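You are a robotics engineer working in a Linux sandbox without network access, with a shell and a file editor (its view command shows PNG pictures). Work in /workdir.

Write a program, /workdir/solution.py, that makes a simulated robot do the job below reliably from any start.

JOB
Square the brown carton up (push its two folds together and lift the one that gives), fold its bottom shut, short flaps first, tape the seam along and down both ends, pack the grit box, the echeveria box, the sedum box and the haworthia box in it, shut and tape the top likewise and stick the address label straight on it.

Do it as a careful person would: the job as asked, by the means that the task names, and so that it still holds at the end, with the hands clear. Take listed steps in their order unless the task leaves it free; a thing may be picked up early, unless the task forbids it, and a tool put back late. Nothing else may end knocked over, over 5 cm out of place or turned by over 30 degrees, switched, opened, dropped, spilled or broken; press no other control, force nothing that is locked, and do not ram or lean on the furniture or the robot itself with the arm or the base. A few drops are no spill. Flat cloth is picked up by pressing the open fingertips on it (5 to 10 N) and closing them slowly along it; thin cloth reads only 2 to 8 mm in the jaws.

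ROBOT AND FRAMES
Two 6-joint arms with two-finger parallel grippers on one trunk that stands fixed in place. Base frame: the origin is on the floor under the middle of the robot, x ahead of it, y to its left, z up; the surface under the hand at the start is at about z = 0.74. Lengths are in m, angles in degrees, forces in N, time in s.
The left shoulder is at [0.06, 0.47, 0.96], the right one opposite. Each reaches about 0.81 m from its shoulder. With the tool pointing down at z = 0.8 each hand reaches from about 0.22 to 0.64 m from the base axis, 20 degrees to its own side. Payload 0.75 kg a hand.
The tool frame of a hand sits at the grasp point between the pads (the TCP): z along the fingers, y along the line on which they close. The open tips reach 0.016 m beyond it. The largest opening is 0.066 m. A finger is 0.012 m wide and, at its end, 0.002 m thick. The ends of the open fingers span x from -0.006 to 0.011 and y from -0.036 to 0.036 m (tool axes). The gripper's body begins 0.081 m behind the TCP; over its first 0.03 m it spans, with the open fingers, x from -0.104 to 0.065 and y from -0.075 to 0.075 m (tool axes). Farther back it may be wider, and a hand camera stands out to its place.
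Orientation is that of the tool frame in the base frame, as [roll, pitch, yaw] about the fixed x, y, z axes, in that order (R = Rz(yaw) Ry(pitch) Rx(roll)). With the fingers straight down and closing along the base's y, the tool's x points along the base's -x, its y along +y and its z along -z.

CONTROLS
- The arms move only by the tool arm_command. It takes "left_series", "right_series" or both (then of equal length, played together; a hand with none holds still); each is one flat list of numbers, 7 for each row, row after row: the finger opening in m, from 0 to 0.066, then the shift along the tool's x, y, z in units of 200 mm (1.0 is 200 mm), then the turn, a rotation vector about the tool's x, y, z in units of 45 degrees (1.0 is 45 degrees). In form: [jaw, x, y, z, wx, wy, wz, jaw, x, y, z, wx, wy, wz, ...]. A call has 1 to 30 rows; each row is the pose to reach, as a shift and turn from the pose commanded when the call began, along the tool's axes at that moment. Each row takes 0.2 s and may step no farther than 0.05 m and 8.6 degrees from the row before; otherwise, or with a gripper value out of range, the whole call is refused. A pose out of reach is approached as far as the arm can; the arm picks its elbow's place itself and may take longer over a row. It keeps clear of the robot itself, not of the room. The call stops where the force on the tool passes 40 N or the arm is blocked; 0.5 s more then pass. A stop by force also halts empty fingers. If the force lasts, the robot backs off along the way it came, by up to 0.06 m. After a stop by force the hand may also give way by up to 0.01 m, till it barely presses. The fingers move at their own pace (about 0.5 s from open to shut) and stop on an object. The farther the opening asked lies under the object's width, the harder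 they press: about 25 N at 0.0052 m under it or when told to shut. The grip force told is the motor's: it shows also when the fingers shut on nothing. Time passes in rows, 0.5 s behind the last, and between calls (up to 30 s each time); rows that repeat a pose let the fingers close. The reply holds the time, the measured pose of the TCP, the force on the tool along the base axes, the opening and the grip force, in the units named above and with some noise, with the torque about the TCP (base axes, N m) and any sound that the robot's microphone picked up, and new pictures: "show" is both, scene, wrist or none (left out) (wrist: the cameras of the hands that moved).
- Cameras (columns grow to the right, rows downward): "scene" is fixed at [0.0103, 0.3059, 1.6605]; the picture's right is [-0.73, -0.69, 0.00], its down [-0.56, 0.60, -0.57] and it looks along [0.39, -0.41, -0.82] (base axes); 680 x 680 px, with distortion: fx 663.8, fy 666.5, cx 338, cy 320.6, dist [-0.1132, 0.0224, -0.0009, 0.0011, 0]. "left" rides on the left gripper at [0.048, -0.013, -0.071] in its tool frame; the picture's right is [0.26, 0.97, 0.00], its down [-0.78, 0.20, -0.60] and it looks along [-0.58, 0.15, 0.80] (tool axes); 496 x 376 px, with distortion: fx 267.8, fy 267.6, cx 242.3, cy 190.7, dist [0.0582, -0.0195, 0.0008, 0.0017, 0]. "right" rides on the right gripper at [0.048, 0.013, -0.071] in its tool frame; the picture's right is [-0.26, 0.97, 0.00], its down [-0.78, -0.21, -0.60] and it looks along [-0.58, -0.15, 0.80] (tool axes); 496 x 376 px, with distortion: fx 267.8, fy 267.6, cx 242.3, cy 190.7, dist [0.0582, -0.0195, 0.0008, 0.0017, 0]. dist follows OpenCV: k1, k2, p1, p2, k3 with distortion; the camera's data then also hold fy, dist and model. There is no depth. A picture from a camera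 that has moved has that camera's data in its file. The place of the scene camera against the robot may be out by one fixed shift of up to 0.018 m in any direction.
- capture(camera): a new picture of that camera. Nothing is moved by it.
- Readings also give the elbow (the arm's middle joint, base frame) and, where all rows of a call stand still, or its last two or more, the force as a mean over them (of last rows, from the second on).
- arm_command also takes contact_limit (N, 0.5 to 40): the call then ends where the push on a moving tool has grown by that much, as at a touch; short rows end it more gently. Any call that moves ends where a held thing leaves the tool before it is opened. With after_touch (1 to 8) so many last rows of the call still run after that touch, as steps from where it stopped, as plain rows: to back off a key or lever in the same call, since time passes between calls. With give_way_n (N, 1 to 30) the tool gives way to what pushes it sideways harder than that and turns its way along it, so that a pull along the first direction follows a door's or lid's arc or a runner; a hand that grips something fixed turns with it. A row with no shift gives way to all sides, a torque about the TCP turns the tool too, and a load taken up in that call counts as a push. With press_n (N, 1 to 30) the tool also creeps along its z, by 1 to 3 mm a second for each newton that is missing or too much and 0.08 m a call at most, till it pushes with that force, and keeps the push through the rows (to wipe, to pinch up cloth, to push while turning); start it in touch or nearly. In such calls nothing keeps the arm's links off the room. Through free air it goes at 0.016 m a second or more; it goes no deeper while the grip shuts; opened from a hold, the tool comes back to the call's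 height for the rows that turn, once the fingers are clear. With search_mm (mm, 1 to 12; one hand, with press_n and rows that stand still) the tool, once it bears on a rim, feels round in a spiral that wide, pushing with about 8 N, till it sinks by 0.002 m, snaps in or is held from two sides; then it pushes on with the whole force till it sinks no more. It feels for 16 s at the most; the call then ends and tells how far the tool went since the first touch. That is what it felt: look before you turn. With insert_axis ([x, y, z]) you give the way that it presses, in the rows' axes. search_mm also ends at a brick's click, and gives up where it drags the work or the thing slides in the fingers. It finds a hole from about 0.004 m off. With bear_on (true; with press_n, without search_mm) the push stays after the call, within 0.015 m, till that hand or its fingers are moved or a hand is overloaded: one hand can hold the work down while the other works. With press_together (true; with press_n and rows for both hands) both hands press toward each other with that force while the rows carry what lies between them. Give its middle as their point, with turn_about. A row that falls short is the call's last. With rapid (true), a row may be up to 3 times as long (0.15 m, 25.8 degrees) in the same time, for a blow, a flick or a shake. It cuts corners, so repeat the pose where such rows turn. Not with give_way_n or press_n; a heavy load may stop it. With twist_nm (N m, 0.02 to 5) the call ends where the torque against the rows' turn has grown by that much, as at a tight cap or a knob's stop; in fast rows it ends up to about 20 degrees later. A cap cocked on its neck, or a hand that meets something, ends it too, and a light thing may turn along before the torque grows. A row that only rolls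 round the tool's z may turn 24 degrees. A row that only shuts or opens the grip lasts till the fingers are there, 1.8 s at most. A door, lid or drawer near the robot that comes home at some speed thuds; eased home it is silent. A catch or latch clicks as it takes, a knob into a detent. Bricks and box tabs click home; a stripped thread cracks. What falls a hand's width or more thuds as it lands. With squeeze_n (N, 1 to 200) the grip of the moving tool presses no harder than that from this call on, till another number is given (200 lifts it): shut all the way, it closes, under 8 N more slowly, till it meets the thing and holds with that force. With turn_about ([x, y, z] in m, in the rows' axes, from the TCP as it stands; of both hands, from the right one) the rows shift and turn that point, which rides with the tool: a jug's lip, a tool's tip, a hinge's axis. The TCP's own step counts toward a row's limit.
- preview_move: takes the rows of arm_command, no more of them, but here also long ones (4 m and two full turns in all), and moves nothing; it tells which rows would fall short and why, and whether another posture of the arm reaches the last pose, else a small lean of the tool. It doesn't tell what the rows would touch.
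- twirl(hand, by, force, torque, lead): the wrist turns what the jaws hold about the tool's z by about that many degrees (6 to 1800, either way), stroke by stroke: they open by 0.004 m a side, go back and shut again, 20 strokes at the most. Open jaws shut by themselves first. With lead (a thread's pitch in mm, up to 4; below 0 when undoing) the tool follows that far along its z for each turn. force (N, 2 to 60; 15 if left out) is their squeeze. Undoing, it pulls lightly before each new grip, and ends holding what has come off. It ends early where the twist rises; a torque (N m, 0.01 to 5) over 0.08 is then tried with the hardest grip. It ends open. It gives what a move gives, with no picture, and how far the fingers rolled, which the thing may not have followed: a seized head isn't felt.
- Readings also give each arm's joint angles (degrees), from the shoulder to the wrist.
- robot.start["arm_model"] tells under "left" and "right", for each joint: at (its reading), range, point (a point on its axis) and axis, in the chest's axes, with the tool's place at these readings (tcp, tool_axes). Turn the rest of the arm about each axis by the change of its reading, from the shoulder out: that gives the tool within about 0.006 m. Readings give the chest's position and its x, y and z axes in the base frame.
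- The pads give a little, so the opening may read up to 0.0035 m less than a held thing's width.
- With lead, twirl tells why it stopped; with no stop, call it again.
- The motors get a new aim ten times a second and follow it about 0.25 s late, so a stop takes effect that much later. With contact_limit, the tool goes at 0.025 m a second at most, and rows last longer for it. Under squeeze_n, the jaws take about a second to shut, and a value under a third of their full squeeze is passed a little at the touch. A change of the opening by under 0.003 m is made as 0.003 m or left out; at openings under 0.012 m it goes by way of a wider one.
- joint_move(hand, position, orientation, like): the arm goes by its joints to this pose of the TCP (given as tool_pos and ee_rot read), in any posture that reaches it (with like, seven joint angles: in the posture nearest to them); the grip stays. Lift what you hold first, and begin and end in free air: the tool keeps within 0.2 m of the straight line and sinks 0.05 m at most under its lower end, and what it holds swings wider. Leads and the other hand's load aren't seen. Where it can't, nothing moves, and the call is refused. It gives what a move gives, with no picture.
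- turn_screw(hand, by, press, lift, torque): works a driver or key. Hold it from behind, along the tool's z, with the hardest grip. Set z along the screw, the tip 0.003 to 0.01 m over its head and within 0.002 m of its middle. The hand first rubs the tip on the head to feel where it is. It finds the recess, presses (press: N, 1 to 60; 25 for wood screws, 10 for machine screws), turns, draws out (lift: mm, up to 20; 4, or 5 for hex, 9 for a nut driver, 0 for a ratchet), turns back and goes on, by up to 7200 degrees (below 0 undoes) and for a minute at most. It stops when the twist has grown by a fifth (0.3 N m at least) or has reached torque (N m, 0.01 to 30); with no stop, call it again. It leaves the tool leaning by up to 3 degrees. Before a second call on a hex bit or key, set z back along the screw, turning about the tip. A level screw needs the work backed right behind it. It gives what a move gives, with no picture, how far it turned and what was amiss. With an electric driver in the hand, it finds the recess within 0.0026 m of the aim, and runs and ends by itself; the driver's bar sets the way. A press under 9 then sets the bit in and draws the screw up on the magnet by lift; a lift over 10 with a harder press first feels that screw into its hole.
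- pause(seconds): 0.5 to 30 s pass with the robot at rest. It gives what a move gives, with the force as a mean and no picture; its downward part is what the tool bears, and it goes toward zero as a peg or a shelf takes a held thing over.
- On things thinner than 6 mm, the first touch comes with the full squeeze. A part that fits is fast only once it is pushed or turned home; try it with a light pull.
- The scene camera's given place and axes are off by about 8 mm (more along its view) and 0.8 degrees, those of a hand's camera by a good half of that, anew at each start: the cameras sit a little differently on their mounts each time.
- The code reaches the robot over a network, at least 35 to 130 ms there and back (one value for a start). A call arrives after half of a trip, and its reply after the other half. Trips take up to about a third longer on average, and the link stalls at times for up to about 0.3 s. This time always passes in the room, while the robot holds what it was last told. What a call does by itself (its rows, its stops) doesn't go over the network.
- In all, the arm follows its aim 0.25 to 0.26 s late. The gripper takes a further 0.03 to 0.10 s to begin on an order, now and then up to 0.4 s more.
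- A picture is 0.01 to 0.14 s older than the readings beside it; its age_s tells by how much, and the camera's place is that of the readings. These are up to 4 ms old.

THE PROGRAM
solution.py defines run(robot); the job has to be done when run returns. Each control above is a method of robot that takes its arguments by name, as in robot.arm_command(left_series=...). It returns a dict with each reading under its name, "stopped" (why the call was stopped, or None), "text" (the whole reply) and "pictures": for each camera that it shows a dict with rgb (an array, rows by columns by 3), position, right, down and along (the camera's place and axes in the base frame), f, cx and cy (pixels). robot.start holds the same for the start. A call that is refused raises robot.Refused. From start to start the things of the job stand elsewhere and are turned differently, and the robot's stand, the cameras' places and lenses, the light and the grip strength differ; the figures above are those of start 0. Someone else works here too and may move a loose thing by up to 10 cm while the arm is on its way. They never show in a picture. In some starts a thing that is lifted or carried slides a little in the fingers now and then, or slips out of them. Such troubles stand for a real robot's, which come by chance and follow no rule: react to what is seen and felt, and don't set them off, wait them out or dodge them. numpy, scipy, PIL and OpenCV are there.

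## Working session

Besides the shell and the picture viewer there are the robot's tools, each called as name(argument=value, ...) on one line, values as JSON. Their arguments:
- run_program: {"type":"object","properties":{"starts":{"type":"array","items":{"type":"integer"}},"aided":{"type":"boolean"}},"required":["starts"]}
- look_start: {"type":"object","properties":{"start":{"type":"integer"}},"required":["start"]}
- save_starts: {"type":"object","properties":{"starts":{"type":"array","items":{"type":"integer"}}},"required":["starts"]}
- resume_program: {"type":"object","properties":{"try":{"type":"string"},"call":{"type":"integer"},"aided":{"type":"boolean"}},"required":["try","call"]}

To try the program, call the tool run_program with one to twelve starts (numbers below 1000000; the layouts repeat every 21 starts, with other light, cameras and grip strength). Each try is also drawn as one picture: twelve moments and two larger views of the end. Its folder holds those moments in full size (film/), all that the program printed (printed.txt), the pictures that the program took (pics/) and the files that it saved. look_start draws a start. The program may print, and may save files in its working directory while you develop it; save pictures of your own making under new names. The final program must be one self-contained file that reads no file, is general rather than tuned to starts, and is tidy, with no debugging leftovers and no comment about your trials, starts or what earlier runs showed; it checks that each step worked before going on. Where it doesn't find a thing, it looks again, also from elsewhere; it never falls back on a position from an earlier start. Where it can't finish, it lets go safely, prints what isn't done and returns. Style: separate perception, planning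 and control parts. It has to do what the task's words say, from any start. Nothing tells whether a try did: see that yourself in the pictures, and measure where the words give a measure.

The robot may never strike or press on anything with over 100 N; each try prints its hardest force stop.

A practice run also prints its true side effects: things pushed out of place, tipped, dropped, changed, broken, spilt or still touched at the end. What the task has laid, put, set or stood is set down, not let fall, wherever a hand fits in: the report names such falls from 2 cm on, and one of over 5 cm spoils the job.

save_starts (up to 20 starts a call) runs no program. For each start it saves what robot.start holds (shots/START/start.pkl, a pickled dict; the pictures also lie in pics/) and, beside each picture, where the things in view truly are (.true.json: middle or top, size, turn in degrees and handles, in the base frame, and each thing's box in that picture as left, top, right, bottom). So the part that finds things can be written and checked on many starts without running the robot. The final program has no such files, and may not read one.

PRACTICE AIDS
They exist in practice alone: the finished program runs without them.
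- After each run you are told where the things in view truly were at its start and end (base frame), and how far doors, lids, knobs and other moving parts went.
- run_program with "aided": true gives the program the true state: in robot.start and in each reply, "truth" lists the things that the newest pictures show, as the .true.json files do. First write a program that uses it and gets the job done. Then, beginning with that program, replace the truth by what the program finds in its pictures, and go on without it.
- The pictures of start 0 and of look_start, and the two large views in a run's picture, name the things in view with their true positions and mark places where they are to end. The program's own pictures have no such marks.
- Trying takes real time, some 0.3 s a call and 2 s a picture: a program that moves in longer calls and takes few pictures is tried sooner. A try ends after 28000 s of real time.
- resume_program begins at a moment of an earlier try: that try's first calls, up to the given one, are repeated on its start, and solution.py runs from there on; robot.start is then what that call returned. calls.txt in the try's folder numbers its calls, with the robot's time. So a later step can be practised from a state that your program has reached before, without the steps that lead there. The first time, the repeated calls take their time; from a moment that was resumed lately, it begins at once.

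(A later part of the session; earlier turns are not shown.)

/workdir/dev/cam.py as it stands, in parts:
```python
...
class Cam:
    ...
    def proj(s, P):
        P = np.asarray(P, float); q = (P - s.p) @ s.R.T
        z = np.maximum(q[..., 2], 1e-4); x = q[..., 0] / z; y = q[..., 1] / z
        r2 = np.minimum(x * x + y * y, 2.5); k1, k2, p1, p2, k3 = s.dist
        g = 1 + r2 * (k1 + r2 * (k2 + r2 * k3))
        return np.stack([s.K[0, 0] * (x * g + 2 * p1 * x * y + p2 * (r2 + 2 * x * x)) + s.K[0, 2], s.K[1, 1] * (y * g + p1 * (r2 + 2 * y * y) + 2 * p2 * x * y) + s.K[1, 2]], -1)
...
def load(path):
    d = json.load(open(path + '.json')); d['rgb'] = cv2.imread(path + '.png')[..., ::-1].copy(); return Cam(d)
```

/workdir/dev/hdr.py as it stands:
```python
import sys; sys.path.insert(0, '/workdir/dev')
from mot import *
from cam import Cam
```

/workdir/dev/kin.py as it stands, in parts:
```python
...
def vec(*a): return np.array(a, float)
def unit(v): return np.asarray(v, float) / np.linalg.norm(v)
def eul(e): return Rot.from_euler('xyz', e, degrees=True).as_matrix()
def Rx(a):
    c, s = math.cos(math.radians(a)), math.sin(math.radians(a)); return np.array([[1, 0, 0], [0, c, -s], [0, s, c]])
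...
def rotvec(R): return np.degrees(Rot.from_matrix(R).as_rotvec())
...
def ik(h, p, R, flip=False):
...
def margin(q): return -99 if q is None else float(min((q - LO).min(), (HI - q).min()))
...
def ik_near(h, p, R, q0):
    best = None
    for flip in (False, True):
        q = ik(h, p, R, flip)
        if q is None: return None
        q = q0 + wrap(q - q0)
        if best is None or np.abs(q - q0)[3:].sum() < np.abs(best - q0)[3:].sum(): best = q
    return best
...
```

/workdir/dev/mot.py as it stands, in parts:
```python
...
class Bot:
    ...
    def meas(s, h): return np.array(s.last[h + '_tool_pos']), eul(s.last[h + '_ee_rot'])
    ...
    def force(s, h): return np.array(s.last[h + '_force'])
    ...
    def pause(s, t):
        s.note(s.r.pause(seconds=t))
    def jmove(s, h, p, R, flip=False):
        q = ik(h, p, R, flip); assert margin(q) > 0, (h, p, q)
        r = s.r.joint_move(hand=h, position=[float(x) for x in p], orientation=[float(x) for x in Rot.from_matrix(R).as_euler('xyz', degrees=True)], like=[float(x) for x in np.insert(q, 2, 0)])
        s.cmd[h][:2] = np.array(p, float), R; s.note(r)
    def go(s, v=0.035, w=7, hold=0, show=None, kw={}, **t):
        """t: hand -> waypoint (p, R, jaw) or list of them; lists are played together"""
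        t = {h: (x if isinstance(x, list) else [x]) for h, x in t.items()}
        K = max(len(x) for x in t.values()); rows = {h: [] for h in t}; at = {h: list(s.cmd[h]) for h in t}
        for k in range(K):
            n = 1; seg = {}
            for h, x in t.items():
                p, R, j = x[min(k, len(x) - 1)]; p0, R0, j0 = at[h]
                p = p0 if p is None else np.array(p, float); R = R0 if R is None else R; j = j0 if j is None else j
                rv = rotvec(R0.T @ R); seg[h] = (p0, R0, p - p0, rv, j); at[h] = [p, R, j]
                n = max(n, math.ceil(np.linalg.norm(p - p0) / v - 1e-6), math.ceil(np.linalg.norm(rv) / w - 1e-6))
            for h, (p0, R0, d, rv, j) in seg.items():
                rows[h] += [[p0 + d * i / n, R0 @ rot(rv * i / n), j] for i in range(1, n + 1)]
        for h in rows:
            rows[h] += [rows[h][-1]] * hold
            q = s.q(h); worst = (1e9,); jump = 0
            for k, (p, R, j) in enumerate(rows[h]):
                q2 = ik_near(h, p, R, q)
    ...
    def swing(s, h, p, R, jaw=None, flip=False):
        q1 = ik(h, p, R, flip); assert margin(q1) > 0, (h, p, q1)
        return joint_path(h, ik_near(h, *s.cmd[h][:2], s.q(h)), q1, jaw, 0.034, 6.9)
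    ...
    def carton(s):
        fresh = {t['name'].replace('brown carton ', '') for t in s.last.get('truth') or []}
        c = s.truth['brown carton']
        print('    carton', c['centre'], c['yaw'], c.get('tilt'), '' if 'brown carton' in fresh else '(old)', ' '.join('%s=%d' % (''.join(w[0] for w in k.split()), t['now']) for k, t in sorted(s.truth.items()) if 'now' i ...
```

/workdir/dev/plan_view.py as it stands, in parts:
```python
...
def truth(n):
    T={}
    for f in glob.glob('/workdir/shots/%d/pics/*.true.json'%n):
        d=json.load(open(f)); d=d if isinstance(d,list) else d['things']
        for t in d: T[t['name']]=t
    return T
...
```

resume_program(try="010_start13", call=14, aided=true)

```text
start 13: the program ran to its end; ended at 56 s after 11 calls; force stops 0; side effects: plant carton back is still touched; picture: runs/017_start13/film.png
truly, at the start (base frame, m): brown carton middle [0.43, -0.155, 0.742], turned -90.0 degrees; grit box middle [0.615, -0.047, 0.756], turned 151.0 degrees; brown carton inside top [0.388, -0.155, 0.818], turned -90.0 degrees; echeveria box middle [0.28, 0.183, 0.76], turned 100.0 degrees; sedum box middle [0.469, 0.041, 0.76], turned 115.0 degrees; haworthia box middle [0.427, 0.211, 0.76], turned -160.0 degrees; address label middle [0.578, 0.07, 0.815], turned -90.0 degrees; brown carton left bottom flap middle [0.348, -0.12, 0.748], turned to 0.0 degrees (shut 90.0, open 0.0); brown carton front bottom flap middle [0.344, -0.155, 0.742], turned to 0.0 degrees (shut 90.0, open 0.0); brown carton left wall middle [0.43, -0.12, 0.748], turned to 2.0 degrees (shut 90.0, open 0.0); brown carton left top flap middle [0.512, -0.12, 0.748], turned to 0.0 degrees (shut 90.0, open 0.0); brown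 carton back bottom flap middle [0.344, -0.305, 0.751], turned to 0.0 degrees (shut 90.0, open 0.0); brown carton front top flap middle [0.516, -0.155, 0.742], turned to 0.0 degrees (shut 90.0, open 0.0); brown carton back wall middle [0.43, -0.305, 0.751], turned to 178.0 degrees (shut 90.0, open 0.0); brown carton right bottom flap middle [0.347, -0.34, 0.744], turned to -0.0 degrees (shut 90.0, open 0.0); brown carton right wall middle [0.43, -0.34, 0.744], turned to 2.0 degrees (shut 90.0, open 0.0)
truly, at the end (base frame, m): brown carton middle [0.437, -0.133, 0.742], turned -90.0 degrees; grit box middle [0.615, -0.047, 0.756], turned 151.0 degrees; echeveria box middle [0.28, 0.183, 0.76], turned 100.0 degrees; sedum box middle [0.491, 0.05, 0.76], turned 115.0 degrees; haworthia box middle [0.427, 0.211, 0.76], turned -160.0 degrees; address label middle [0.578, 0.07, 0.815], turned -90.0 degrees; brown carton right wall middle [0.438, -0.264, 0.816], turned to 75.1 degrees (shut 90.0, open 0.0); brown carton right bottom flap middle [0.355, -0.264, 0.816], turned to 0.0 degrees (shut 90.0, open 0.0); brown carton left wall middle [0.436, -0.04, 0.817], turned to 75.1 degrees (shut 90.0, open 0.0); brown carton right top flap middle [0.52, -0.263, 0.816], turned to 0.2 degrees (shut 90.0, open 0.0); brown carton left bottom flap middle [0.354, -0.041, 0.817], turned to -0.0 degrees (shut 90.0, open 0.0); brown carton back wall middle [0.437, -0.171, 0.89], turned to 104.9 degrees (shut 90.0, open 0.0); brown carton left top flap middle [0.519, -0.04, 0.817], turned to 0.2 degrees (shut 90.0, open 0.0); brown carton back bottom flap middle [0.351, -0.172, 0.89], turned to 0.0 degrees (shut 90.0, open 0.0); brown carton back top flap middle [0.523, -0.171,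 0.89], turned to 0.0 degrees (shut 90.0, open 0.0); label feeder middle [0.611, 0.07, 0.777], turned -90.0 degrees
truly, parts that move: brown carton left bottom flap turns from 90 (shut) to 0 (open) degrees: 0 at the start, 0 to 0 on the way, -0 at the end; brown carton front bottom flap turns from 90 (shut) to 0 (open) degrees: 0 at the start, 0 to 0.2 on the way, 0.2 at the end; brown carton left wall turns from 90 (shut) to 0 (open) degrees: 2 at the start, 2 to 118.3 on the way, 75.1 at the end; brown carton left top flap turns from 90 (shut) to 0 (open) degrees: 0 at the start, 0 to 0.2 on the way, 0.2 at the end; brown carton back bottom flap turns from 90 (shut) to 0 (open) degrees: 0 at the start, 0 to 0 on the way, 0 at the end; brown carton front top flap turns from 90 (shut) to 0 (open) degrees: 0 at the start, 0 to 0.4 on the way, 0.4 at the end; brown carton back wall turns from 90 (shut) to 0 (open) degrees: 178 at the start, 61.7 to 178 on the way, 104.9 at the end; brown carton right bottom flap turns from 90 (shut) to 0 (open) degrees: -0 at the start, -0 to -0 on the way, 0 at the end
15 40 L [-0.4  0.9 13.1] R [11. -3. -8.] [-0.1 -3.7 -2.4] [0.427, -0.134, 0.748] -91.0 3 27.2
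16 55 L [-3.3  4.  19.5] R [15. -1. -8.] [-0.5 -5.4  0.1] [0.429, -0.138, 0.747] -91.0 3 50.3
17 70 L [-6.4  7.1 28.9] R [20.  5.  7.] [ -5.3 -10.9  12. ] [0.433, -0.141, 0.753] -90.0 6 68.4
18 85 L [-5.3  6.5 25.2] R [10.  6. 18.] [-8.9 -8.5 23. ] [0.436, -0.14, 0.753] -89.0 6 85.7
19 95 L [-5.   4.9 24. ] R [-1.  4. 21.] [-6.6 -3.6 22.5] [0.436, -0.14, 0.754] -89.0 6 98.6
20 95 L [ 4.7 -3.2 -3.2] R [-0.  4. 20.] [-6.5 -3.  22.5] [0.436, -0.139, 0.742] -89.0 0 91.3
21 105 L [ 3.6 -3.  -3.7] R [ 1. -0.  1.] [-3.6 -3.7  3.7] [0.437, -0.137, 0.742] -89.0 0 107.6
22 117 L [ 3.1 -2.3 -2.5] R [ 5.  2. -1.] [-4.6 -5.3  1.9] [0.437, -0.135, 0.742] -89.0 0 118.3
23 100 L [ 3.1 -3.6 -2.1] R [ -1.  -1. -10.] [ 4.8  4.7 -0.6] [0.437, -0.134, 0.742] -90.0 0 106.6
24 70 L [ 3.1 -2.5 -2.8] R [-1. -0. -7.] [ 5.   3.5 -1. ] [0.437, -0.133, 0.742] -90.0 0 75.5
25  L [ 2.2 -0.9 -2.6] R [-1. -1. -7.] [ 2.9  2.1 -0.6] [0.437, -0.133, 0.742] -90.0 0 75.1
```

```bash
cd /workdir; cat > dev/ops.py <<'EOF'
from mot import *
TABLE = 0.74
def off(R): return -R @ vec(0, 0, 0.016)
def tube(b):
    """centre and axes (X long, Z bottom->top) of the carton from the truth"""
    t = b.truth; L, R_ = vec(*t['left wall']['centre']), vec(*t['right wall']['centre'])
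    X = unit(R_ - L); Z = -vec(*t['left wall']['axis']); Z = unit(Z - X * (Z @ X))
    return (L + R_) / 2, np.column_stack([X, np.cross(Z, X), Z])
def roll(b, c, K, turn, section, at, gamma=25, push=0.010, lift=0.008, log=lambda t: None):
    """squeeze the end walls and roll the carton about its long axis"""
    up = vec(0, 0, 1); K1 = K @ Rx(turn); u = unit(K.T @ up + K1.T @ up); g = math.radians(gamma)
    def hands(c, K, gap):
        out = {}
        for h, s in (('left', -1), ('right', 1)):
            z = -s * vec(1, 0, 0) * math.cos(g) - u * math.sin(g); x = -u * math.cos(g) + s * -vec(1, 0, 0) * math.sin(g)
            R = K @ np.column_stack([x, np.cross(z, x), z])
            out[h] = (c + K @ vec(s * (0.112 + gap), *at) + off(R), R, 0.066)
        return out
    H = hands(c, K, 0.03)
    hi = {h: (p + vec(0, 0, 0.1), R, j) for h, (p, R, j) in H.items()}
    for h in H: b.go(**{h: b.swing(h, *hi[h])})
    b.go(**H, hold=2); log('beside')
    b.go(**hands(c, K, -0.03), v=0.005, kw=dict(contact_limit=6)); log('touch')
    gap = np.mean([s * ((b.cmd[h][0] - off(b.cmd[h][1]) - c) @ K[:, 0]) - 0.112 for h, s in (('left', -1), ('right', 1))]); print('gap', gap)
    b.go(**hands(c, K, gap - push), v=0.005, hold=2); log('squeeze')
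    way = []
    for i in range(0, 13):
        Ki = K @ Rx(turn * i / 12); ci = c.copy(); ci[2] = TABLE + lift - min((Ki @ vec(0, *q))[2] for q in section)
        way.append(hands(ci, Ki, gap - push))
    b.go(**{h: [w[h] for w in way[:7]] for h in H}, v=0.015, w=4, show='scene'); log('half')
    b.go(**{h: [w[h] for w in way[7:]] for h in H}, v=0.015, w=4, hold=2); log('turned')
    ci[2] -= lift + 0.002
    b.go(**hands(ci, Ki, gap - push), v=0.005, hold=2); log('down')
    b.go(**hands(ci, Ki, 0.035), v=0.01, hold=2, show='both'); log('free')
EOF
cat dev/hdr.py > solution.py; cat >> solution.py <<'EOF'
from ops import *
def run(robot):
    b = Bot(robot, ('017_start13', 22))
    def st(tag):
        t = b.truth; c, K = tube(b); print(b.n, tag, 'L', b.force('left'), 'R', b.force('right'), c, K[:, 0], K[:, 2], t['left wall']['now'])
    b.go(right=(b.cmd['right'][0] + vec(0, 0, 0.06), None, None), hold=2); st('up')
    b.pause(3); st('')
    b.go(right=(b.cmd['right'][0] + vec(0, -0.15, 0.03), None, None), left=(b.cmd['left'][0] + vec(0, 0.05, 0.1), None, None), hold=2, show='scene'); st('away')
    c, K = tube(b)
    roll(b, c, K, -90, [(y, z) for y in (-0.077, 0.077) for z in (-0.123, 0.123)], (-0.025, -0.005), log=st)
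    b.carton()
EOF
```

```text
(no output)
```

resume_program(try="017_start13", call=22, aided=true)

```text
start 13: the program crashed; ended at 52 s after 3 calls; force stops 0; side effects: none; picture: runs/018_start13/film.png
truly, at the start (base frame, m): brown carton middle [0.43, -0.155, 0.742], turned -90.0 degrees; grit box middle [0.615, -0.047, 0.756], turned 151.0 degrees; brown carton inside top [0.388, -0.155, 0.818], turned -90.0 degrees; echeveria box middle [0.28, 0.183, 0.76], turned 100.0 degrees; sedum box middle [0.469, 0.041, 0.76], turned 115.0 degrees; haworthia box middle [0.427, 0.211, 0.76], turned -160.0 degrees; address label middle [0.578, 0.07, 0.815], turned -90.0 degrees; brown carton left bottom flap middle [0.348, -0.12, 0.748], turned to 0.0 degrees (shut 90.0, open 0.0); brown carton front bottom flap middle [0.344, -0.155, 0.742], turned to 0.0 degrees (shut 90.0, open 0.0); brown carton left wall middle [0.43, -0.12, 0.748], turned to 2.0 degrees (shut 90.0, open 0.0); brown carton left top flap middle [0.512, -0.12, 0.748], turned to 0.0 degrees (shut 90.0, open 0.0); brown carton back bottom flap middle [0.344, -0.305, 0.751], turned to 0.0 degrees (shut 90.0, open 0.0); brown carton front top flap middle [0.516, -0.155, 0.742], turned to 0.0 degrees (shut 90.0, open 0.0); brown carton back wall middle [0.43, -0.305, 0.751], turned to 178.0 degrees (shut 90.0, open 0.0); brown carton right bottom flap middle [0.347, -0.34, 0.744], turned to -0.0 degrees (shut 90.0, open 0.0); brown carton right wall middle [0.43, -0.34, 0.744], turned to 2.0 degrees (shut 90.0, open 0.0)
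truly, at the end (base frame, m): brown carton middle [0.437, -0.109, 0.742], turned -91.0 degrees; echeveria box middle [0.28, 0.183, 0.76], turned 100.0 degrees; sedum box middle [0.491, 0.053, 0.76], turned 115.0 degrees; haworthia box middle [0.427, 0.211, 0.76], turned -160.0 degrees; address label middle [0.578, 0.07, 0.815], turned -90.0 degrees; brown carton right wall middle [0.433, -0.262, 0.806], turned to 56.9 degrees (shut 90.0, open 0.0); brown carton back wall middle [0.435, -0.191, 0.871], turned to 123.1 degrees (shut 90.0, open 0.0); brown carton right top flap middle [0.515, -0.264, 0.805], turned to 0.2 degrees (shut 90.0, open 0.0); brown carton right bottom flap middle [0.351, -0.26, 0.805], turned to 0.0 degrees (shut 90.0, open 0.0); brown carton back top flap middle [0.521, -0.193, 0.871], turned to 0.0 degrees (shut 90.0, open 0.0); brown carton back bottom flap middle [0.348, -0.189, 0.871], turned to 0.0 degrees (shut 90.0, open 0.0); brown carton left wall middle [0.438, -0.039, 0.808], turned to 56.9 degrees (shut 90.0, open 0.0); brown carton left bottom flap middle [0.356, -0.037, 0.808], turned to -0.0 degrees (shut 90.0, open 0.0); brown carton left top flap middle [0.521, -0.041, 0.808], turned to 0.0 degrees (shut 90.0, open 0.0); label feeder middle [0.611, 0.07, 0.777], turned -90.0 degrees; red tape gun middle [0.469, -0.556, 0.769], turned 10.0 degrees
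truly, parts that move: brown carton left bottom flap turns from 90 (shut) to 0 (open) degrees: 0 at the start, 0 to 0 on the way, -0 at the end; brown carton front bottom flap turns from 90 (shut) to 0 (open) degrees: 0 at the start, 0 to 0.2 on the way, 0.2 at the end; brown carton left wall turns from 90 (shut) to 0 (open) degrees: 2 at the start, 2 to 118.3 on the way, 56.9 at the end; brown carton left top flap turns from 90 (shut) to 0 (open) degrees: 0 at the start, 0 to 0 on the way, 0 at the end; brown carton back bottom flap turns from 90 (shut) to 0 (open) degrees: 0 at the start, 0 to 0 on the way, 0 at the end; brown carton front top flap turns from 90 (shut) to 0 (open) degrees: 0 at the start, 0 to 0.4 on the way, 0.4 at the end; brown carton back wall turns from 90 (shut) to 0 (open) degrees: 178 at the start, 61.7 to 178 on the way, 123.1 at the end; brown carton right bottom flap turns from 90 (shut) to 0 (open) degrees: -0 at the start, -0 to -0 on the way, 0 at the end
23 up L [ 3.1 -3.7 -2.4] R [-0.5 -0.8 -2.8] [ 0.436  -0.1485  0.808 ] [-0.0269 -0.9996 -0.009 ] [ 0.9996 -0.0269 -0.0001] 58.7
24  L [ 3.1 -3.3 -2.8] R [ 1.2 -0.1 -3. ] [ 0.4355 -0.1505  0.807 ] [-0.0224 -0.9997 -0.009 ] [ 0.9997 -0.0224 -0.    ] 56.9
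25 away L [ 5.6 -3.  -1.1] R [ 4.9  3.4 -0.3] [ 0.4355 -0.1505  0.807 ] [-0.0224 -0.9997 -0.009 ] [ 0.9997 -0.0224 -0.    ] 56.9
Traceback (most recent call last):
  File "solution.py", line 13, in run
    roll(b, c, K, -90, [(y, z) for y in (-0.077, 0.077) for z in (-0.123, 0.123)], (-0.025, -0.005), log=st)
    ~~~~^^^^^^^^^^^^^^^^^^^^^^^^^^^^^^^^^^^^^^^^^^^^^^^^^^^^^^^^^^^^^^^^^^^^^^^^^^^^^^^^^^^^^^^^^^^^^^^^^^^^
  File "/workdir/dev/ops.py", line 21, in roll
    for h in H: b.go(**{h: b.swing(h, *hi[h])})
                           ~~~~~~~^^^^^^^^^^^
  File "/workdir/dev/mot.py", line 70, in swing
    q1 = ik(h, p, R, flip); assert margin(q1) > 0, (h, p, q1)
                                   ^^^^^^^^^^^^^^
AssertionError: ('left', array([0.4292, 0.006 , 0.9382]), array([ 41.8582,  28.1466, 102.8082, 121.5391,  35.0035, 177.9868]))
```

```bash
cd /workdir; cat dev/hdr.py > solution.py; cat >> solution.py <<'EOF'
from ops import *
def run(robot):
    b = Bot(robot, ('017_start13', 22))
    c = b.truth['brown carton']; C = vec(*c['centre'][:2], 0.74); A = Rz(c['yaw'])
    W = lambda x, y, z: C + A @ vec(x, y, z)
    def st(tag):
        t = b.truth; print(b.n, tag, 'R', np.round((b.meas('right')[0] - b.cmd['right'][0]) @ A * 1000), b.force('right'), t['brown carton']['centre'], t['brown carton']['tilt'], t['left wall']['now'])
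    b.go(left=(b.cmd['left'][0] + vec(0, 0.1, 0.1), None, None))
    def arc(aa, up=0):
        for a in aa:
            RR = aim(c['yaw'] + 180, -24, 90); r = 0.146; o = math.radians(45); s = 0.026
            tip = W(0.112 + r * math.cos(math.radians(a)) + s * math.sin(o), 0, r * math.sin(math.radians(a)) - s * math.cos(o) + up)
            b.go(right=(tip + off(RR), RR, 0), v=0.008, w=3, hold=2); st(a)
    b.pause(25); st('held')
    arc((100, 80), 0.012); arc((55,), 0.04); b.pause(3); st('free')
    arc((70, 90, 110, 130, 145, 130, 110)); arc((90, 70), 0.012); arc((55,), 0.04); b.pause(3); st('free'); b.pause(20); st('free')
EOF
```

```text
(no output)
```

resume_program(try="017_start13", call=22, aided=true)

```text
start 13: the program ran to its end; ended at 130 s after 18 calls; force stops 0; side effects: none; picture: runs/019_start13/film.png
truly, at the start (base frame, m): brown carton middle [0.43, -0.155, 0.742], turned -90.0 degrees; grit box middle [0.615, -0.047, 0.756], turned 151.0 degrees; brown carton inside top [0.388, -0.155, 0.818], turned -90.0 degrees; echeveria box middle [0.28, 0.183, 0.76], turned 100.0 degrees; sedum box middle [0.469, 0.041, 0.76], turned 115.0 degrees; haworthia box middle [0.427, 0.211, 0.76], turned -160.0 degrees; address label middle [0.578, 0.07, 0.815], turned -90.0 degrees; brown carton left bottom flap middle [0.348, -0.12, 0.748], turned to 0.0 degrees (shut 90.0, open 0.0); brown carton front bottom flap middle [0.344, -0.155, 0.742], turned to 0.0 degrees (shut 90.0, open 0.0); brown carton left wall middle [0.43, -0.12, 0.748], turned to 2.0 degrees (shut 90.0, open 0.0); brown carton left top flap middle [0.512, -0.12, 0.748], turned to 0.0 degrees (shut 90.0, open 0.0); brown carton back bottom flap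 middle [0.344, -0.305, 0.751], turned to 0.0 degrees (shut 90.0, open 0.0); brown carton front top flap middle [0.516, -0.155, 0.742], turned to 0.0 degrees (shut 90.0, open 0.0); brown carton back wall middle [0.43, -0.305, 0.751], turned to 178.0 degrees (shut 90.0, open 0.0); brown carton right bottom flap middle [0.347, -0.34, 0.744], turned to -0.0 degrees (shut 90.0, open 0.0); brown carton right wall middle [0.43, -0.34, 0.744], turned to 2.0 degrees (shut 90.0, open 0.0)
truly, at the end (base frame, m): grit box middle [0.615, -0.047, 0.756], turned 151.0 degrees; echeveria box middle [0.28, 0.183, 0.76], turned 100.0 degrees; sedum box middle [0.493, 0.074, 0.76], turned 112.0 degrees; haworthia box middle [0.427, 0.211, 0.76], turned -160.0 degrees; address label middle [0.578, 0.07, 0.815], turned -90.0 degrees; brown carton right wall middle [0.418, -0.244, 0.819], turned to 89.0 degrees (shut 90.0, open 0.0); brown carton right top flap middle [0.5, -0.251, 0.818], turned to 0.2 degrees (shut 90.0, open 0.0); brown carton right bottom flap middle [0.336, -0.238, 0.818], turned to 0.0 degrees (shut 90.0, open 0.0); brown carton back wall middle [0.427, -0.134, 0.895], turned to 91.0 degrees (shut 90.0, open 0.0); brown carton back top flap middle [0.513, -0.141, 0.897], turned to -2.8 degrees (shut 90.0, open 0.0); brown carton left wall middle [0.436, -0.022, 0.819], turned to 89.0 degrees (shut 90.0, open 0.0); brown carton left bottom flap middle [0.354, -0.015, 0.819], turned to -0.0 degrees (shut 90.0, open 0.0); brown carton back bottom flap middle [0.341, -0.127, 0.895], turned to 0.0 degrees (shut 90.0, open 0.0); red tape gun middle [0.469, -0.556, 0.769], turned 10.0 degrees; label feeder middle [0.611, 0.07, 0.777], turned -90.0 degrees; brown carton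 front top flap middle [0.513, -0.139, 0.742], turned to 0.3 degrees (shut 90.0, open 0.0)
truly, parts that move: brown carton left bottom flap turns from 90 (shut) to 0 (open) degrees: 0 at the start, 0 to 0 on the way, -0 at the end; brown carton front bottom flap turns from 90 (shut) to 0 (open) degrees: 0 at the start, 0 to 1.6 on the way, 1.3 at the end; brown carton left wall turns from 90 (shut) to 0 (open) degrees: 2 at the start, 2 to 135 on the way, 89 at the end; brown carton left top flap turns from 90 (shut) to 0 (open) degrees: 0 at the start, 0 to 0 on the way, 0 at the end; brown carton back bottom flap turns from 90 (shut) to 0 (open) degrees: 0 at the start, 0 to 0 on the way, 0 at the end; brown carton front top flap turns from 90 (shut) to 0 (open) degrees: 0 at the start, 0 to 0.4 on the way, 0.3 at the end; brown carton back wall turns from 90 (shut) to 0 (open) degrees: 178 at the start, 45 to 178 on the way, 91 at the end; brown carton right bottom flap turns from 90 (shut) to 0 (open) degrees: -0 at the start, -0 to -0 on the way, 0 at the end
24 held R [ 3.  1. -2.] [-0.7 -2.3  1.2] [0.437, -0.135, 0.742] 0 119.1
25 100 R [ -2.  -1. -11.] [ 5.9  3.8 -1.1] [0.438, -0.133, 0.742] 0 102.1
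26 80 R [-2. -1. -8.] [ 5.   4.1 -0.9] [0.438, -0.133, 0.742] 0 82.1
27 55 R [-3. -1. -7.] [ 5.2  3.2 -1.3] [0.438, -0.133, 0.742] 0 70.0
28 free R [-3. -1. -7.] [ 3.4  2.8 -0.5] [0.438, -0.133, 0.742] 0 70.0
29 70 R [6. 0. 1.] [-4.5 -4.4  3.8] [0.439, -0.132, 0.742] 0 70.0
30 90 R [6. 0. 1.] [-4.2 -4.6  4.6] [0.439, -0.113, 0.742] 0 82.0
31 110 R [ 6.  2. -0.] [-5.3 -5.3  1. ] [0.439, -0.109, 0.742] 0 103.5
32 130 R [ 8.  3. -2.] [-5.4 -8.   1.2] [0.435, -0.13, 0.747] 2 132.3
33 145 R [16. 12. 17.] [-10.4 -16.5  22.5] [0.438, -0.123, 0.742] 0 135.0
34 130 R [  1.  -0. -10.] [6.2 5.7 0.6] [0.429, -0.131, 0.743] 2 135.0
35 110 R [ -2.  -1. -11.] [ 5.3  5.4 -2.1] [0.427, -0.132, 0.742] 0 116.7
36 90 R [-1. -1. -9.] [ 4.7  4.4 -0.8] [0.427, -0.132, 0.742] 0 92.4
37 70 R [-3. -2. -8.] [ 5.4  5.3 -0.3] [0.427, -0.132, 0.742] 0 89.0
38 55 R [-3. -0. -7.] [ 4.6  2.7 -1.2] [0.427, -0.132, 0.742] 0 89.0
39 free R [-2. -0. -7.] [ 4.8  3.4 -1.1] [0.427, -0.132, 0.742] 0 89.0
40 free R [-1. -1. -5.] [ 2.4  1.8 -1.3] [0.427, -0.132, 0.742] 0 89.0
```

```bash
cd /workdir
python3 - <<'E'
import re
s=open('dev/kin.py').read()
s+='''
def track(h, poses, flip):
    """joint path through the poses from the given wrist branch: (smallest margin, largest jump, first q)"""
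    q = q0 = ik(h, *poses[0][:2], flip); m = margin(q); jump = 0
    for P in poses[1:]:
        if q is None: break
        q2 = ik_near(h, *P[:2], q); m = min(m, margin(q2))
        if q2 is not None: jump = max(jump, np.abs(q2 - q).max())
        q = q2
    return m, jump, q0
def branch(h, poses):
    t = [track(h, poses, f) for f in (False, True)]
    return int(min(t[1][0], 25) > min(t[0][0], 25)), t
'''
open('dev/kin.py','w').write(s)
s=open('dev/ops.py').read()
s=s.replace("""    for h in H: b.go(**{h: b.swing(h, *hi[h])})
""","""    for h in H:
        f, t = branch(h, [hi[h], H[h]] + [hands(c + vec(0, 0, 0.03), K @ Rx(turn * i / 6), 0)[h] for i in range(7)]); print(h, f, t)
        b.jmove(h, *hi[h][:2], f)
""")
open('dev/ops.py','w').write(s)
E
cat dev/hdr.py > solution.py; cat >> solution.py <<'EOF'
from ops import *
def run(robot):
    b = Bot(robot, ('019_start13', 40))
    def st(tag):
        t = b.truth; c, K = tube(b); print(b.n, tag, 'L', b.force('left'), 'R', b.force('right'), c, K[:, 0], K[:, 2], t['left wall']['now'])
    b.go(right=(b.cmd['right'][0] + vec(0, -0.1, 0.06), None, None), hold=2, show='scene'); st('away')
    c, K = tube(b)
    roll(b, c, K, -90, [(y, z) for y in (-0.077, 0.077) for z in (-0.123, 0.123)], (-0.025, -0.005), log=st)
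    b.carton()
EOF
```

```text
(no output)
```

resume_program(try="019_start13", call=40, aided=true)

```text
start 13: the program ran to its end; ended at 156 s after 10 calls; force stops 3, the hardest at 43 N; side effects: plant carton right is still touched; picture: runs/020_start13/film.png
truly, at the start (base frame, m): brown carton middle [0.43, -0.155, 0.742], turned -90.0 degrees; grit box middle [0.615, -0.047, 0.756], turned 151.0 degrees; brown carton inside top [0.388, -0.155, 0.818], turned -90.0 degrees; echeveria box middle [0.28, 0.183, 0.76], turned 100.0 degrees; sedum box middle [0.469, 0.041, 0.76], turned 115.0 degrees; haworthia box middle [0.427, 0.211, 0.76], turned -160.0 degrees; address label middle [0.578, 0.07, 0.815], turned -90.0 degrees; brown carton left bottom flap middle [0.348, -0.12, 0.748], turned to 0.0 degrees (shut 90.0, open 0.0); brown carton front bottom flap middle [0.344, -0.155, 0.742], turned to 0.0 degrees (shut 90.0, open 0.0); brown carton left wall middle [0.43, -0.12, 0.748], turned to 2.0 degrees (shut 90.0, open 0.0); brown carton left top flap middle [0.512, -0.12, 0.748], turned to 0.0 degrees (shut 90.0, open 0.0); brown carton back bottom flap middle [0.344, -0.305, 0.751], turned to 0.0 degrees (shut 90.0, open 0.0); brown carton front top flap middle [0.516, -0.155, 0.742], turned to 0.0 degrees (shut 90.0, open 0.0); brown carton back wall middle [0.43, -0.305, 0.751], turned to 178.0 degrees (shut 90.0, open 0.0); brown carton right bottom flap middle [0.347, -0.34, 0.744], turned to -0.0 degrees (shut 90.0, open 0.0); brown carton right wall middle [0.43, -0.34, 0.744], turned to 2.0 degrees (shut 90.0, open 0.0)
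truly, at the end (base frame, m): brown carton middle [0.475, -0.146, 0.757], turned -97.0 degrees; grit box middle [0.624, -0.048, 0.756], turned 153.0 degrees; echeveria box middle [0.28, 0.183, 0.76], turned 100.0 degrees; haworthia box middle [0.427, 0.211, 0.76], turned -160.0 degrees; address label middle [0.578, 0.07, 0.815], turned -90.0 degrees; brown carton left wall middle [0.488, -0.037, 0.849], turned to 97.1 degrees (shut 90.0, open 0.0); brown carton left bottom flap middle [0.406, -0.028, 0.848], turned to 1.4 degrees (shut 90.0, open 0.0); brown carton right wall middle [0.46, -0.257, 0.819], turned to 97.1 degrees (shut 90.0, open 0.0); brown carton right bottom flap middle [0.379, -0.247, 0.818], turned to 0.0 degrees (shut 90.0, open 0.0); brown carton back wall middle [0.473, -0.148, 0.911], turned to 82.9 degrees (shut 90.0, open 0.0); brown carton left top flap middle [0.569, -0.053, 0.85], turned to 8.1 degrees (shut 90.0, open 0.0); brown carton right top flap middle [0.542, -0.267, 0.82], turned to 0.2 degrees (shut 90.0, open 0.0); brown carton back bottom flap middle [0.387, -0.137, 0.911], turned to -1.3 degrees (shut 90.0, open 0.0); brown carton back top flap middle [0.559, -0.159, 0.914], turned to -2.8 degrees (shut 90.0, open 0.0); label feeder middle [0.611, 0.07, 0.777], turned -90.0 degrees; brown carton front bottom flap middle [0.39, -0.135, 0.757], turned to 1.3 degrees (shut 90.0, open 0.0)
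truly, parts that move: brown carton left bottom flap turns from 90 (shut) to 0 (open) degrees: 0 at the start, 0 to 2.7 on the way, 1.4 at the end; brown carton front bottom flap turns from 90 (shut) to 0 (open) degrees: 0 at the start, 0 to 1.6 on the way, 1.3 at the end; brown carton left wall turns from 90 (shut) to 0 (open) degrees: 2 at the start, 2 to 135 on the way, 97.1 at the end; brown carton left top flap turns from 90 (shut) to 0 (open) degrees: 0 at the start, 0 to 8.1 on the way, 8.1 at the end; brown carton back bottom flap turns from 90 (shut) to 0 (open) degrees: 0 at the start, -1.3 to 0 on the way, -1.3 at the end; brown carton front top flap turns from 90 (shut) to 0 (open) degrees: 0 at the start, 0 to 3.7 on the way, 1.4 at the end; brown carton back wall turns from 90 (shut) to 0 (open) degrees: 178 at the start, 45 to 178 on the way, 82.9 at the end; brown carton right bottom flap turns from 90 (shut) to 0 (open) degrees: -0 at the start, -0 to -0 on the way, 0 at the end
41 away L [ 0.2 -1.1  0.1] R [ 4.6  1.2 -0.6] [ 0.427 -0.133  0.819] [-0.0808 -0.9967  0.    ] [ 0.9967 -0.0808  0.    ] 89.0
left 1 [(-103.0128104273399, np.float64(25.50981473691266), array([ 38.7394,  26.4337, 103.7008, 113.9232,  39.6182, 179.6996])), (6.675744506561571, np.float64(25.509814736912574), array([ 38.7394,  26.4337, 103.7008, -66.0768, -39.6182,  -0.3004]))]
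right 1 [(-84.04910225322692, np.float64(21.00173892064754), array([  1.2634,   6.5778, 137.3887,  99.1277,  61.8803, 173.6899])), (21.78467724283334, np.float64(21.00173892064754), array([  1.2634,   6.5778, 137.3887, -80.8723, -61.8803,  -6.3101]))]
44 beside L [-4.   9.7  7. ] R [-10.3  -7.8  26.8] [ 0.4375 -0.129   0.819 ] [-0.1207 -0.9927  0.    ] [ 0.9927 -0.1207  0.    ] 91.1
   call 45 {'stopped': "stopped in row 2 (left hand): the force on the tool changed by as much as was asked; the commanded pose now lies on the row's line, as far along as the tool got"}
45 touch L [ 3.1 -2.6 -2.8] R [ 2.9 -0.6  0.8] [ 0.4405 -0.129   0.819 ] [-0.1295 -0.9916  0.    ] [ 0.9916 -0.1295 -0.    ] 91.2
gap 0.008201342960051497
46 squeeze L [2.7 6.5 3.6] R [-3.1 -9.9 36.9] [ 0.441 -0.129  0.819] [-0.1251 -0.9921  0.    ] [ 0.9921 -0.1251 -0.    ] 91.3
47 half L [-1.3  6.6 -2.5] R [-2.7 -5.   2. ] [ 0.4505 -0.134   0.8385] [-0.1117 -0.9828 -0.1474] [ 0.9923 -0.1022 -0.0705] 101.5
   call 48 {'stopped': 'stopped in row 14 (right hand): the force on the tool passed its limit at 40 N (the readings are from after the stop); the commanded pose is now the measured one'}
48 turned L [ 4.2 -1.9 -2.1] R [-0.2 -0.4 -0.4] [ 0.478  -0.1405  0.842 ] [-0.161  -0.9706 -0.1789] [ 0.9861 -0.1507 -0.07  ] 107.9
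   call 49 {'stopped': 'stopped in row 13 (right hand): the force on the tool passed its limit at 40 N (the readings are from after the stop); the commanded pose is now the measured one'}
49 down L [ 2.6 -0.8 -1.6] R [ 0.6 -1.3 -1.2] [ 0.478  -0.138   0.8385] [-0.1344 -0.977  -0.1658] [ 0.9909 -0.1312 -0.0302] 107.7
   call 50 {'stopped': 'stopped in row 8 (right hand): the force on the tool passed its limit at 43 N (the readings are from after the stop); the commanded pose is now the measured one'}
50 free L [-2.5  1.7  1.4] R [-1.7 -1.1  3.6] [ 0.476  -0.147   0.8355] [-0.1249 -0.9812 -0.1472] [ 0.9921 -0.1249 -0.0092] 98.0
    carton [0.475, -0.146, 0.759] -97.0 9  bbf=-1 btf=-2 bw=82 fbf=1 lbf=1 ltf=8 lw=98 rbf=0 rtf=0 rw=98
```

View /workdir/runs/020_start13/film.png

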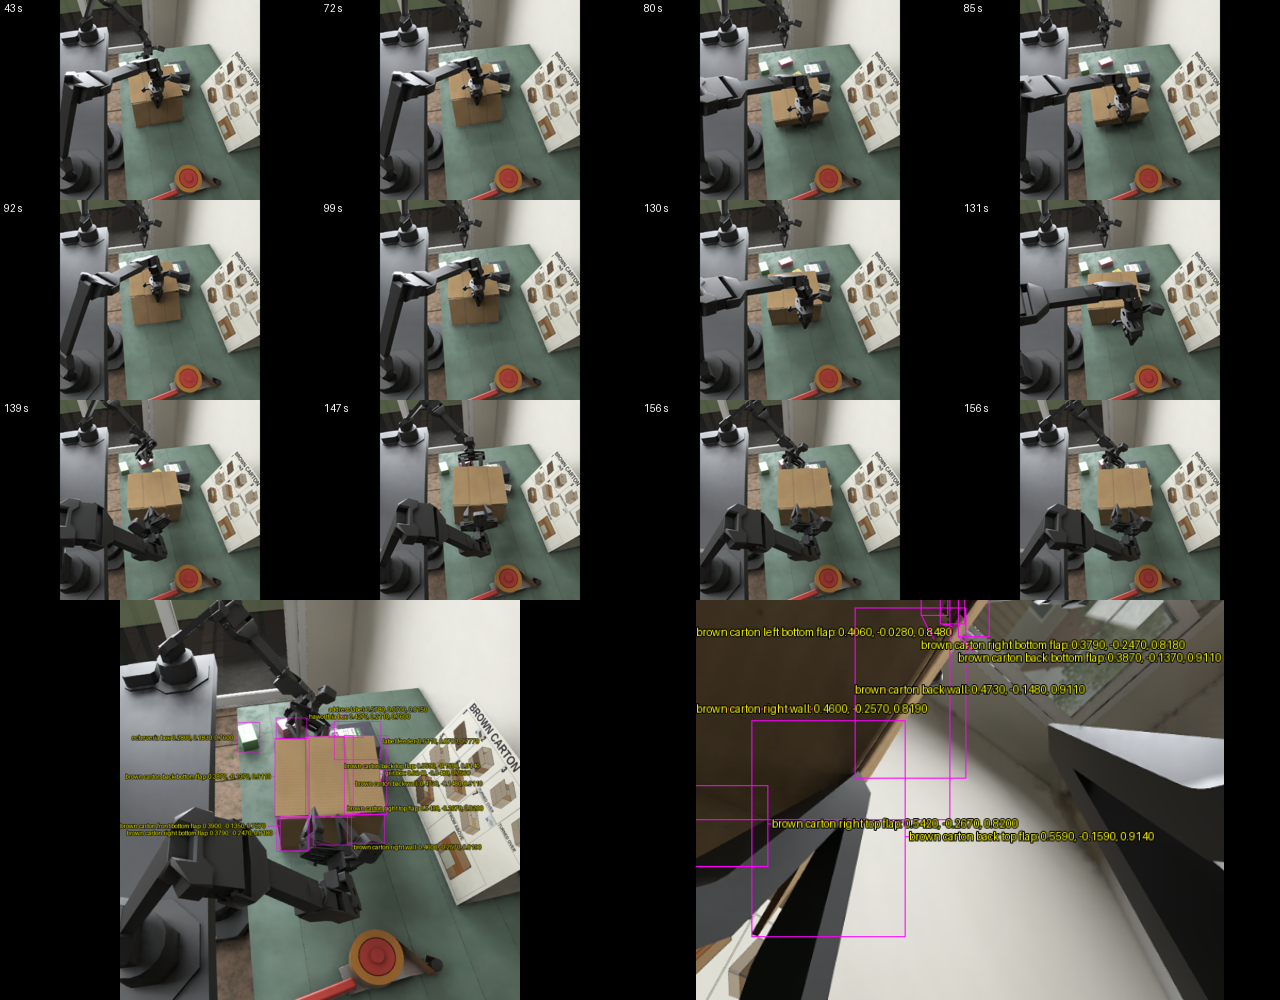

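```bash
cd /workdir; ls runs/020_start13/pics/*.png runs/020_start13/film
```

```text
runs/020_start13/pics/059_scene.png
runs/020_start13/pics/066_scene.png
runs/020_start13/pics/069_left.png
runs/020_start13/pics/069_right.png
runs/020_start13/pics/069_scene.png

runs/020_start13/film:
00_43s.png
01_72s.png
02_80s.png
03_85s.png
04_92s.png
05_99s.png
06_130s.png
07_131s.png
08_139s.png
09_147s.png
10_156s.png
11_156s.png
```

```bash
cd /workdir; python3 - <<'E'
import cv2, numpy as np, pickle, sys
sys.path.insert(0,'dev')
from kin import *
from cam import *
out=[]
for n,k in ((47,'059'),(50,'069')):
    st=pickle.load(open('runs/020_start13/st_%d.pkl'%n,'rb')); L=st['last']
    c=load('runs/020_start13/pics/%s_scene'%k); im=cv2.resize(c.rgb[...,::-1],None,fx=2.5,fy=2.5,interpolation=cv2.INTER_CUBIC)
    p=np.array(L['right_tool_pos']); R=eul(L['right_ee_rot']); print(n,p,R,L['right_joint angles'],st['cmd']['right'][0])
    for i,col in enumerate(((0,0,255),(0,255,0),(255,0,0))):
        a,b=c.proj([p-R[:,2]*0.1,p-R[:,2]*0.1+R[:,i]*0.1])*2.5; cv2.arrowedLine(im,tuple(a.astype(int)),tuple(b.astype(int)),col,2)
    out.append(im[750:1500,450:1250])
cv2.imwrite('tmp/m.png',np.hstack(out))
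for n in (43,44,45,46):
    st=pickle.load(open('runs/020_start13/st_%d.pkl'%n,'rb')); L=st['last']; print(n,L['right_tool_pos'],st['cmd']['right'][0],L['right_force'],L['right_moment'],L['right_joint angles'])
E
```

```text
47 [ 0.4319 -0.2659  0.9165] [[ 0.0206 -0.9934  0.1131]
 [ 0.0037  0.1132  0.9936]
 [-0.9998 -0.0201  0.006 ]] [0.9, 32.4, 0.0, 120.1, -83.3, -86.9, 26.1] [ 0.431  -0.2584  0.9174]
50 [ 0.4588 -0.2874  0.9335] [[-0.5802 -0.8083  0.1004]
 [ 0.149   0.0158  0.9887]
 [-0.8007  0.5886  0.1112]] [-2.2, 35.9, 0.0, 113.0, -83.7, -93.6, 67.4] [ 0.4588 -0.2874  0.9335]
43 [0.4047, -0.286, 0.9455] [ 0.4046 -0.2882  0.9488] [1.6, 1.5, 2.2] [-0.03, 0.05, -0.09] [-2.7, 24.7, 0.0, 125.4, -88.5, -88.5, -14.8]
44 [0.4201, -0.2638, 0.8893] [ 0.4046 -0.2882  0.8488] [-10.3, -7.8, 26.8] [-0.28, -0.35, 0.4] [1.2, 38.0, 0.0, 119.8, -84.0, -89.8, -25.1]
45 [0.4221, -0.2641, 0.8901] [ 0.4221 -0.2641  0.8901] [2.9, -0.6, 0.8] [-0.15, -0.04, 0.07] [1.1, 38.2, 0.0, 119.4, -83.9, -90.1, -25.0]
46 [0.4213, -0.2652, 0.8837] [ 0.4072 -0.2565  0.8488] [-3.1, -9.9, 36.9] [-0.5, 0.21, 0.67] [1.1, 39.7, 0.0, 120.0, -82.5, -91.0, -28.6]
```

View /workdir/tmp/m.png

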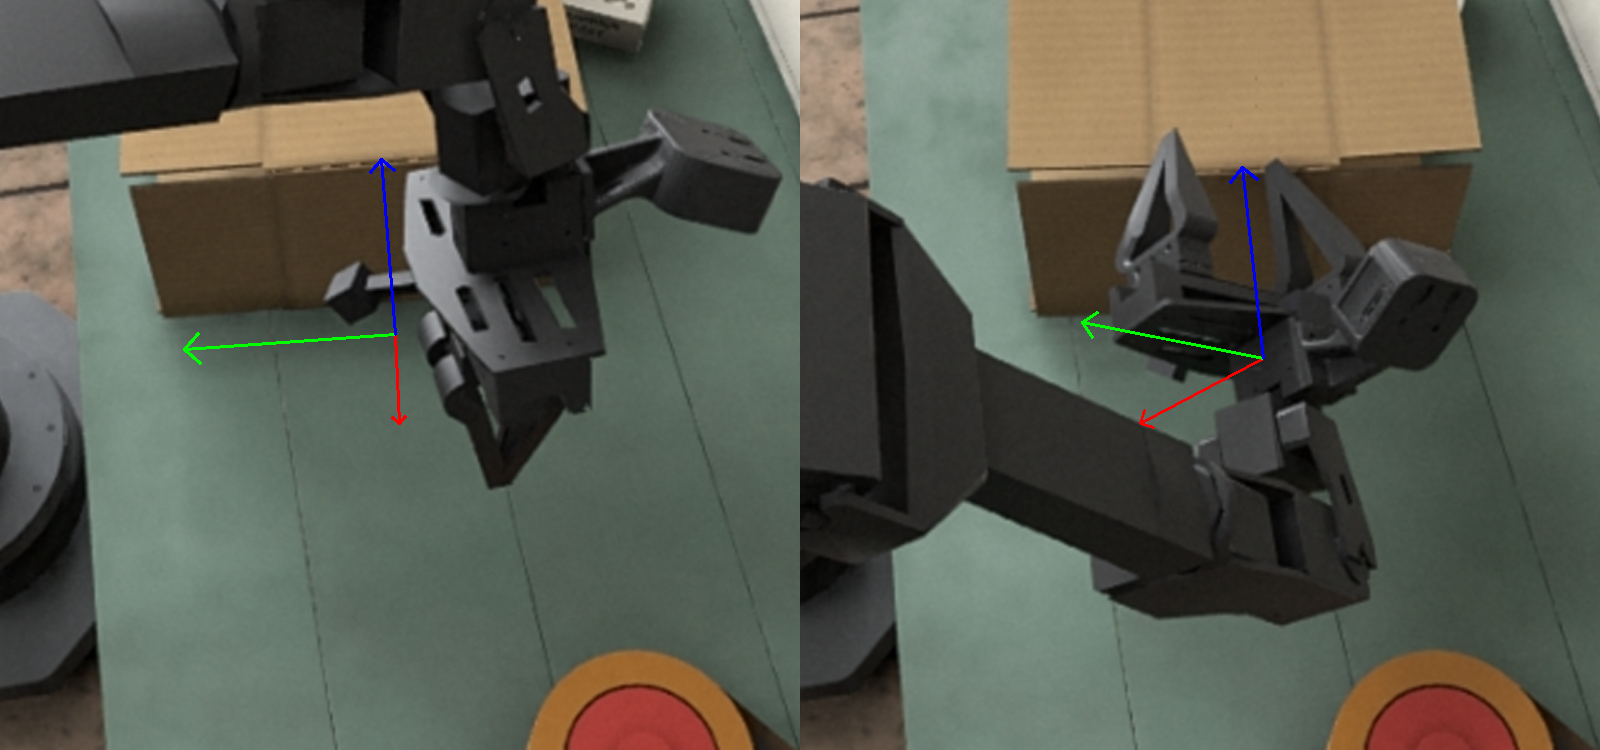

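```bash
cd /workdir; sed -i 's/x = -u \* math.cos(g) + s \* -vec(1, 0, 0) \* math.sin(g)/x = -u * math.cos(g) + s * vec(1, 0, 0) * math.sin(g)/' dev/ops.py; python3 - <<'E'
s=open('dev/mot.py').read()
s=s.replace("                rv = rotvec(R0.T @ R);","                assert abs(np.linalg.det(R) - 1) < 1e-3\n                rv = rotvec(R0.T @ R);")
open('dev/mot.py','w').write(s)
E
grep -n "x = -u" dev/ops.py
```

```text
15:            z = -s * vec(1, 0, 0) * math.cos(g) - u * math.sin(g); x = -u * math.cos(g) + s * vec(1, 0, 0) * math.sin(g)
```

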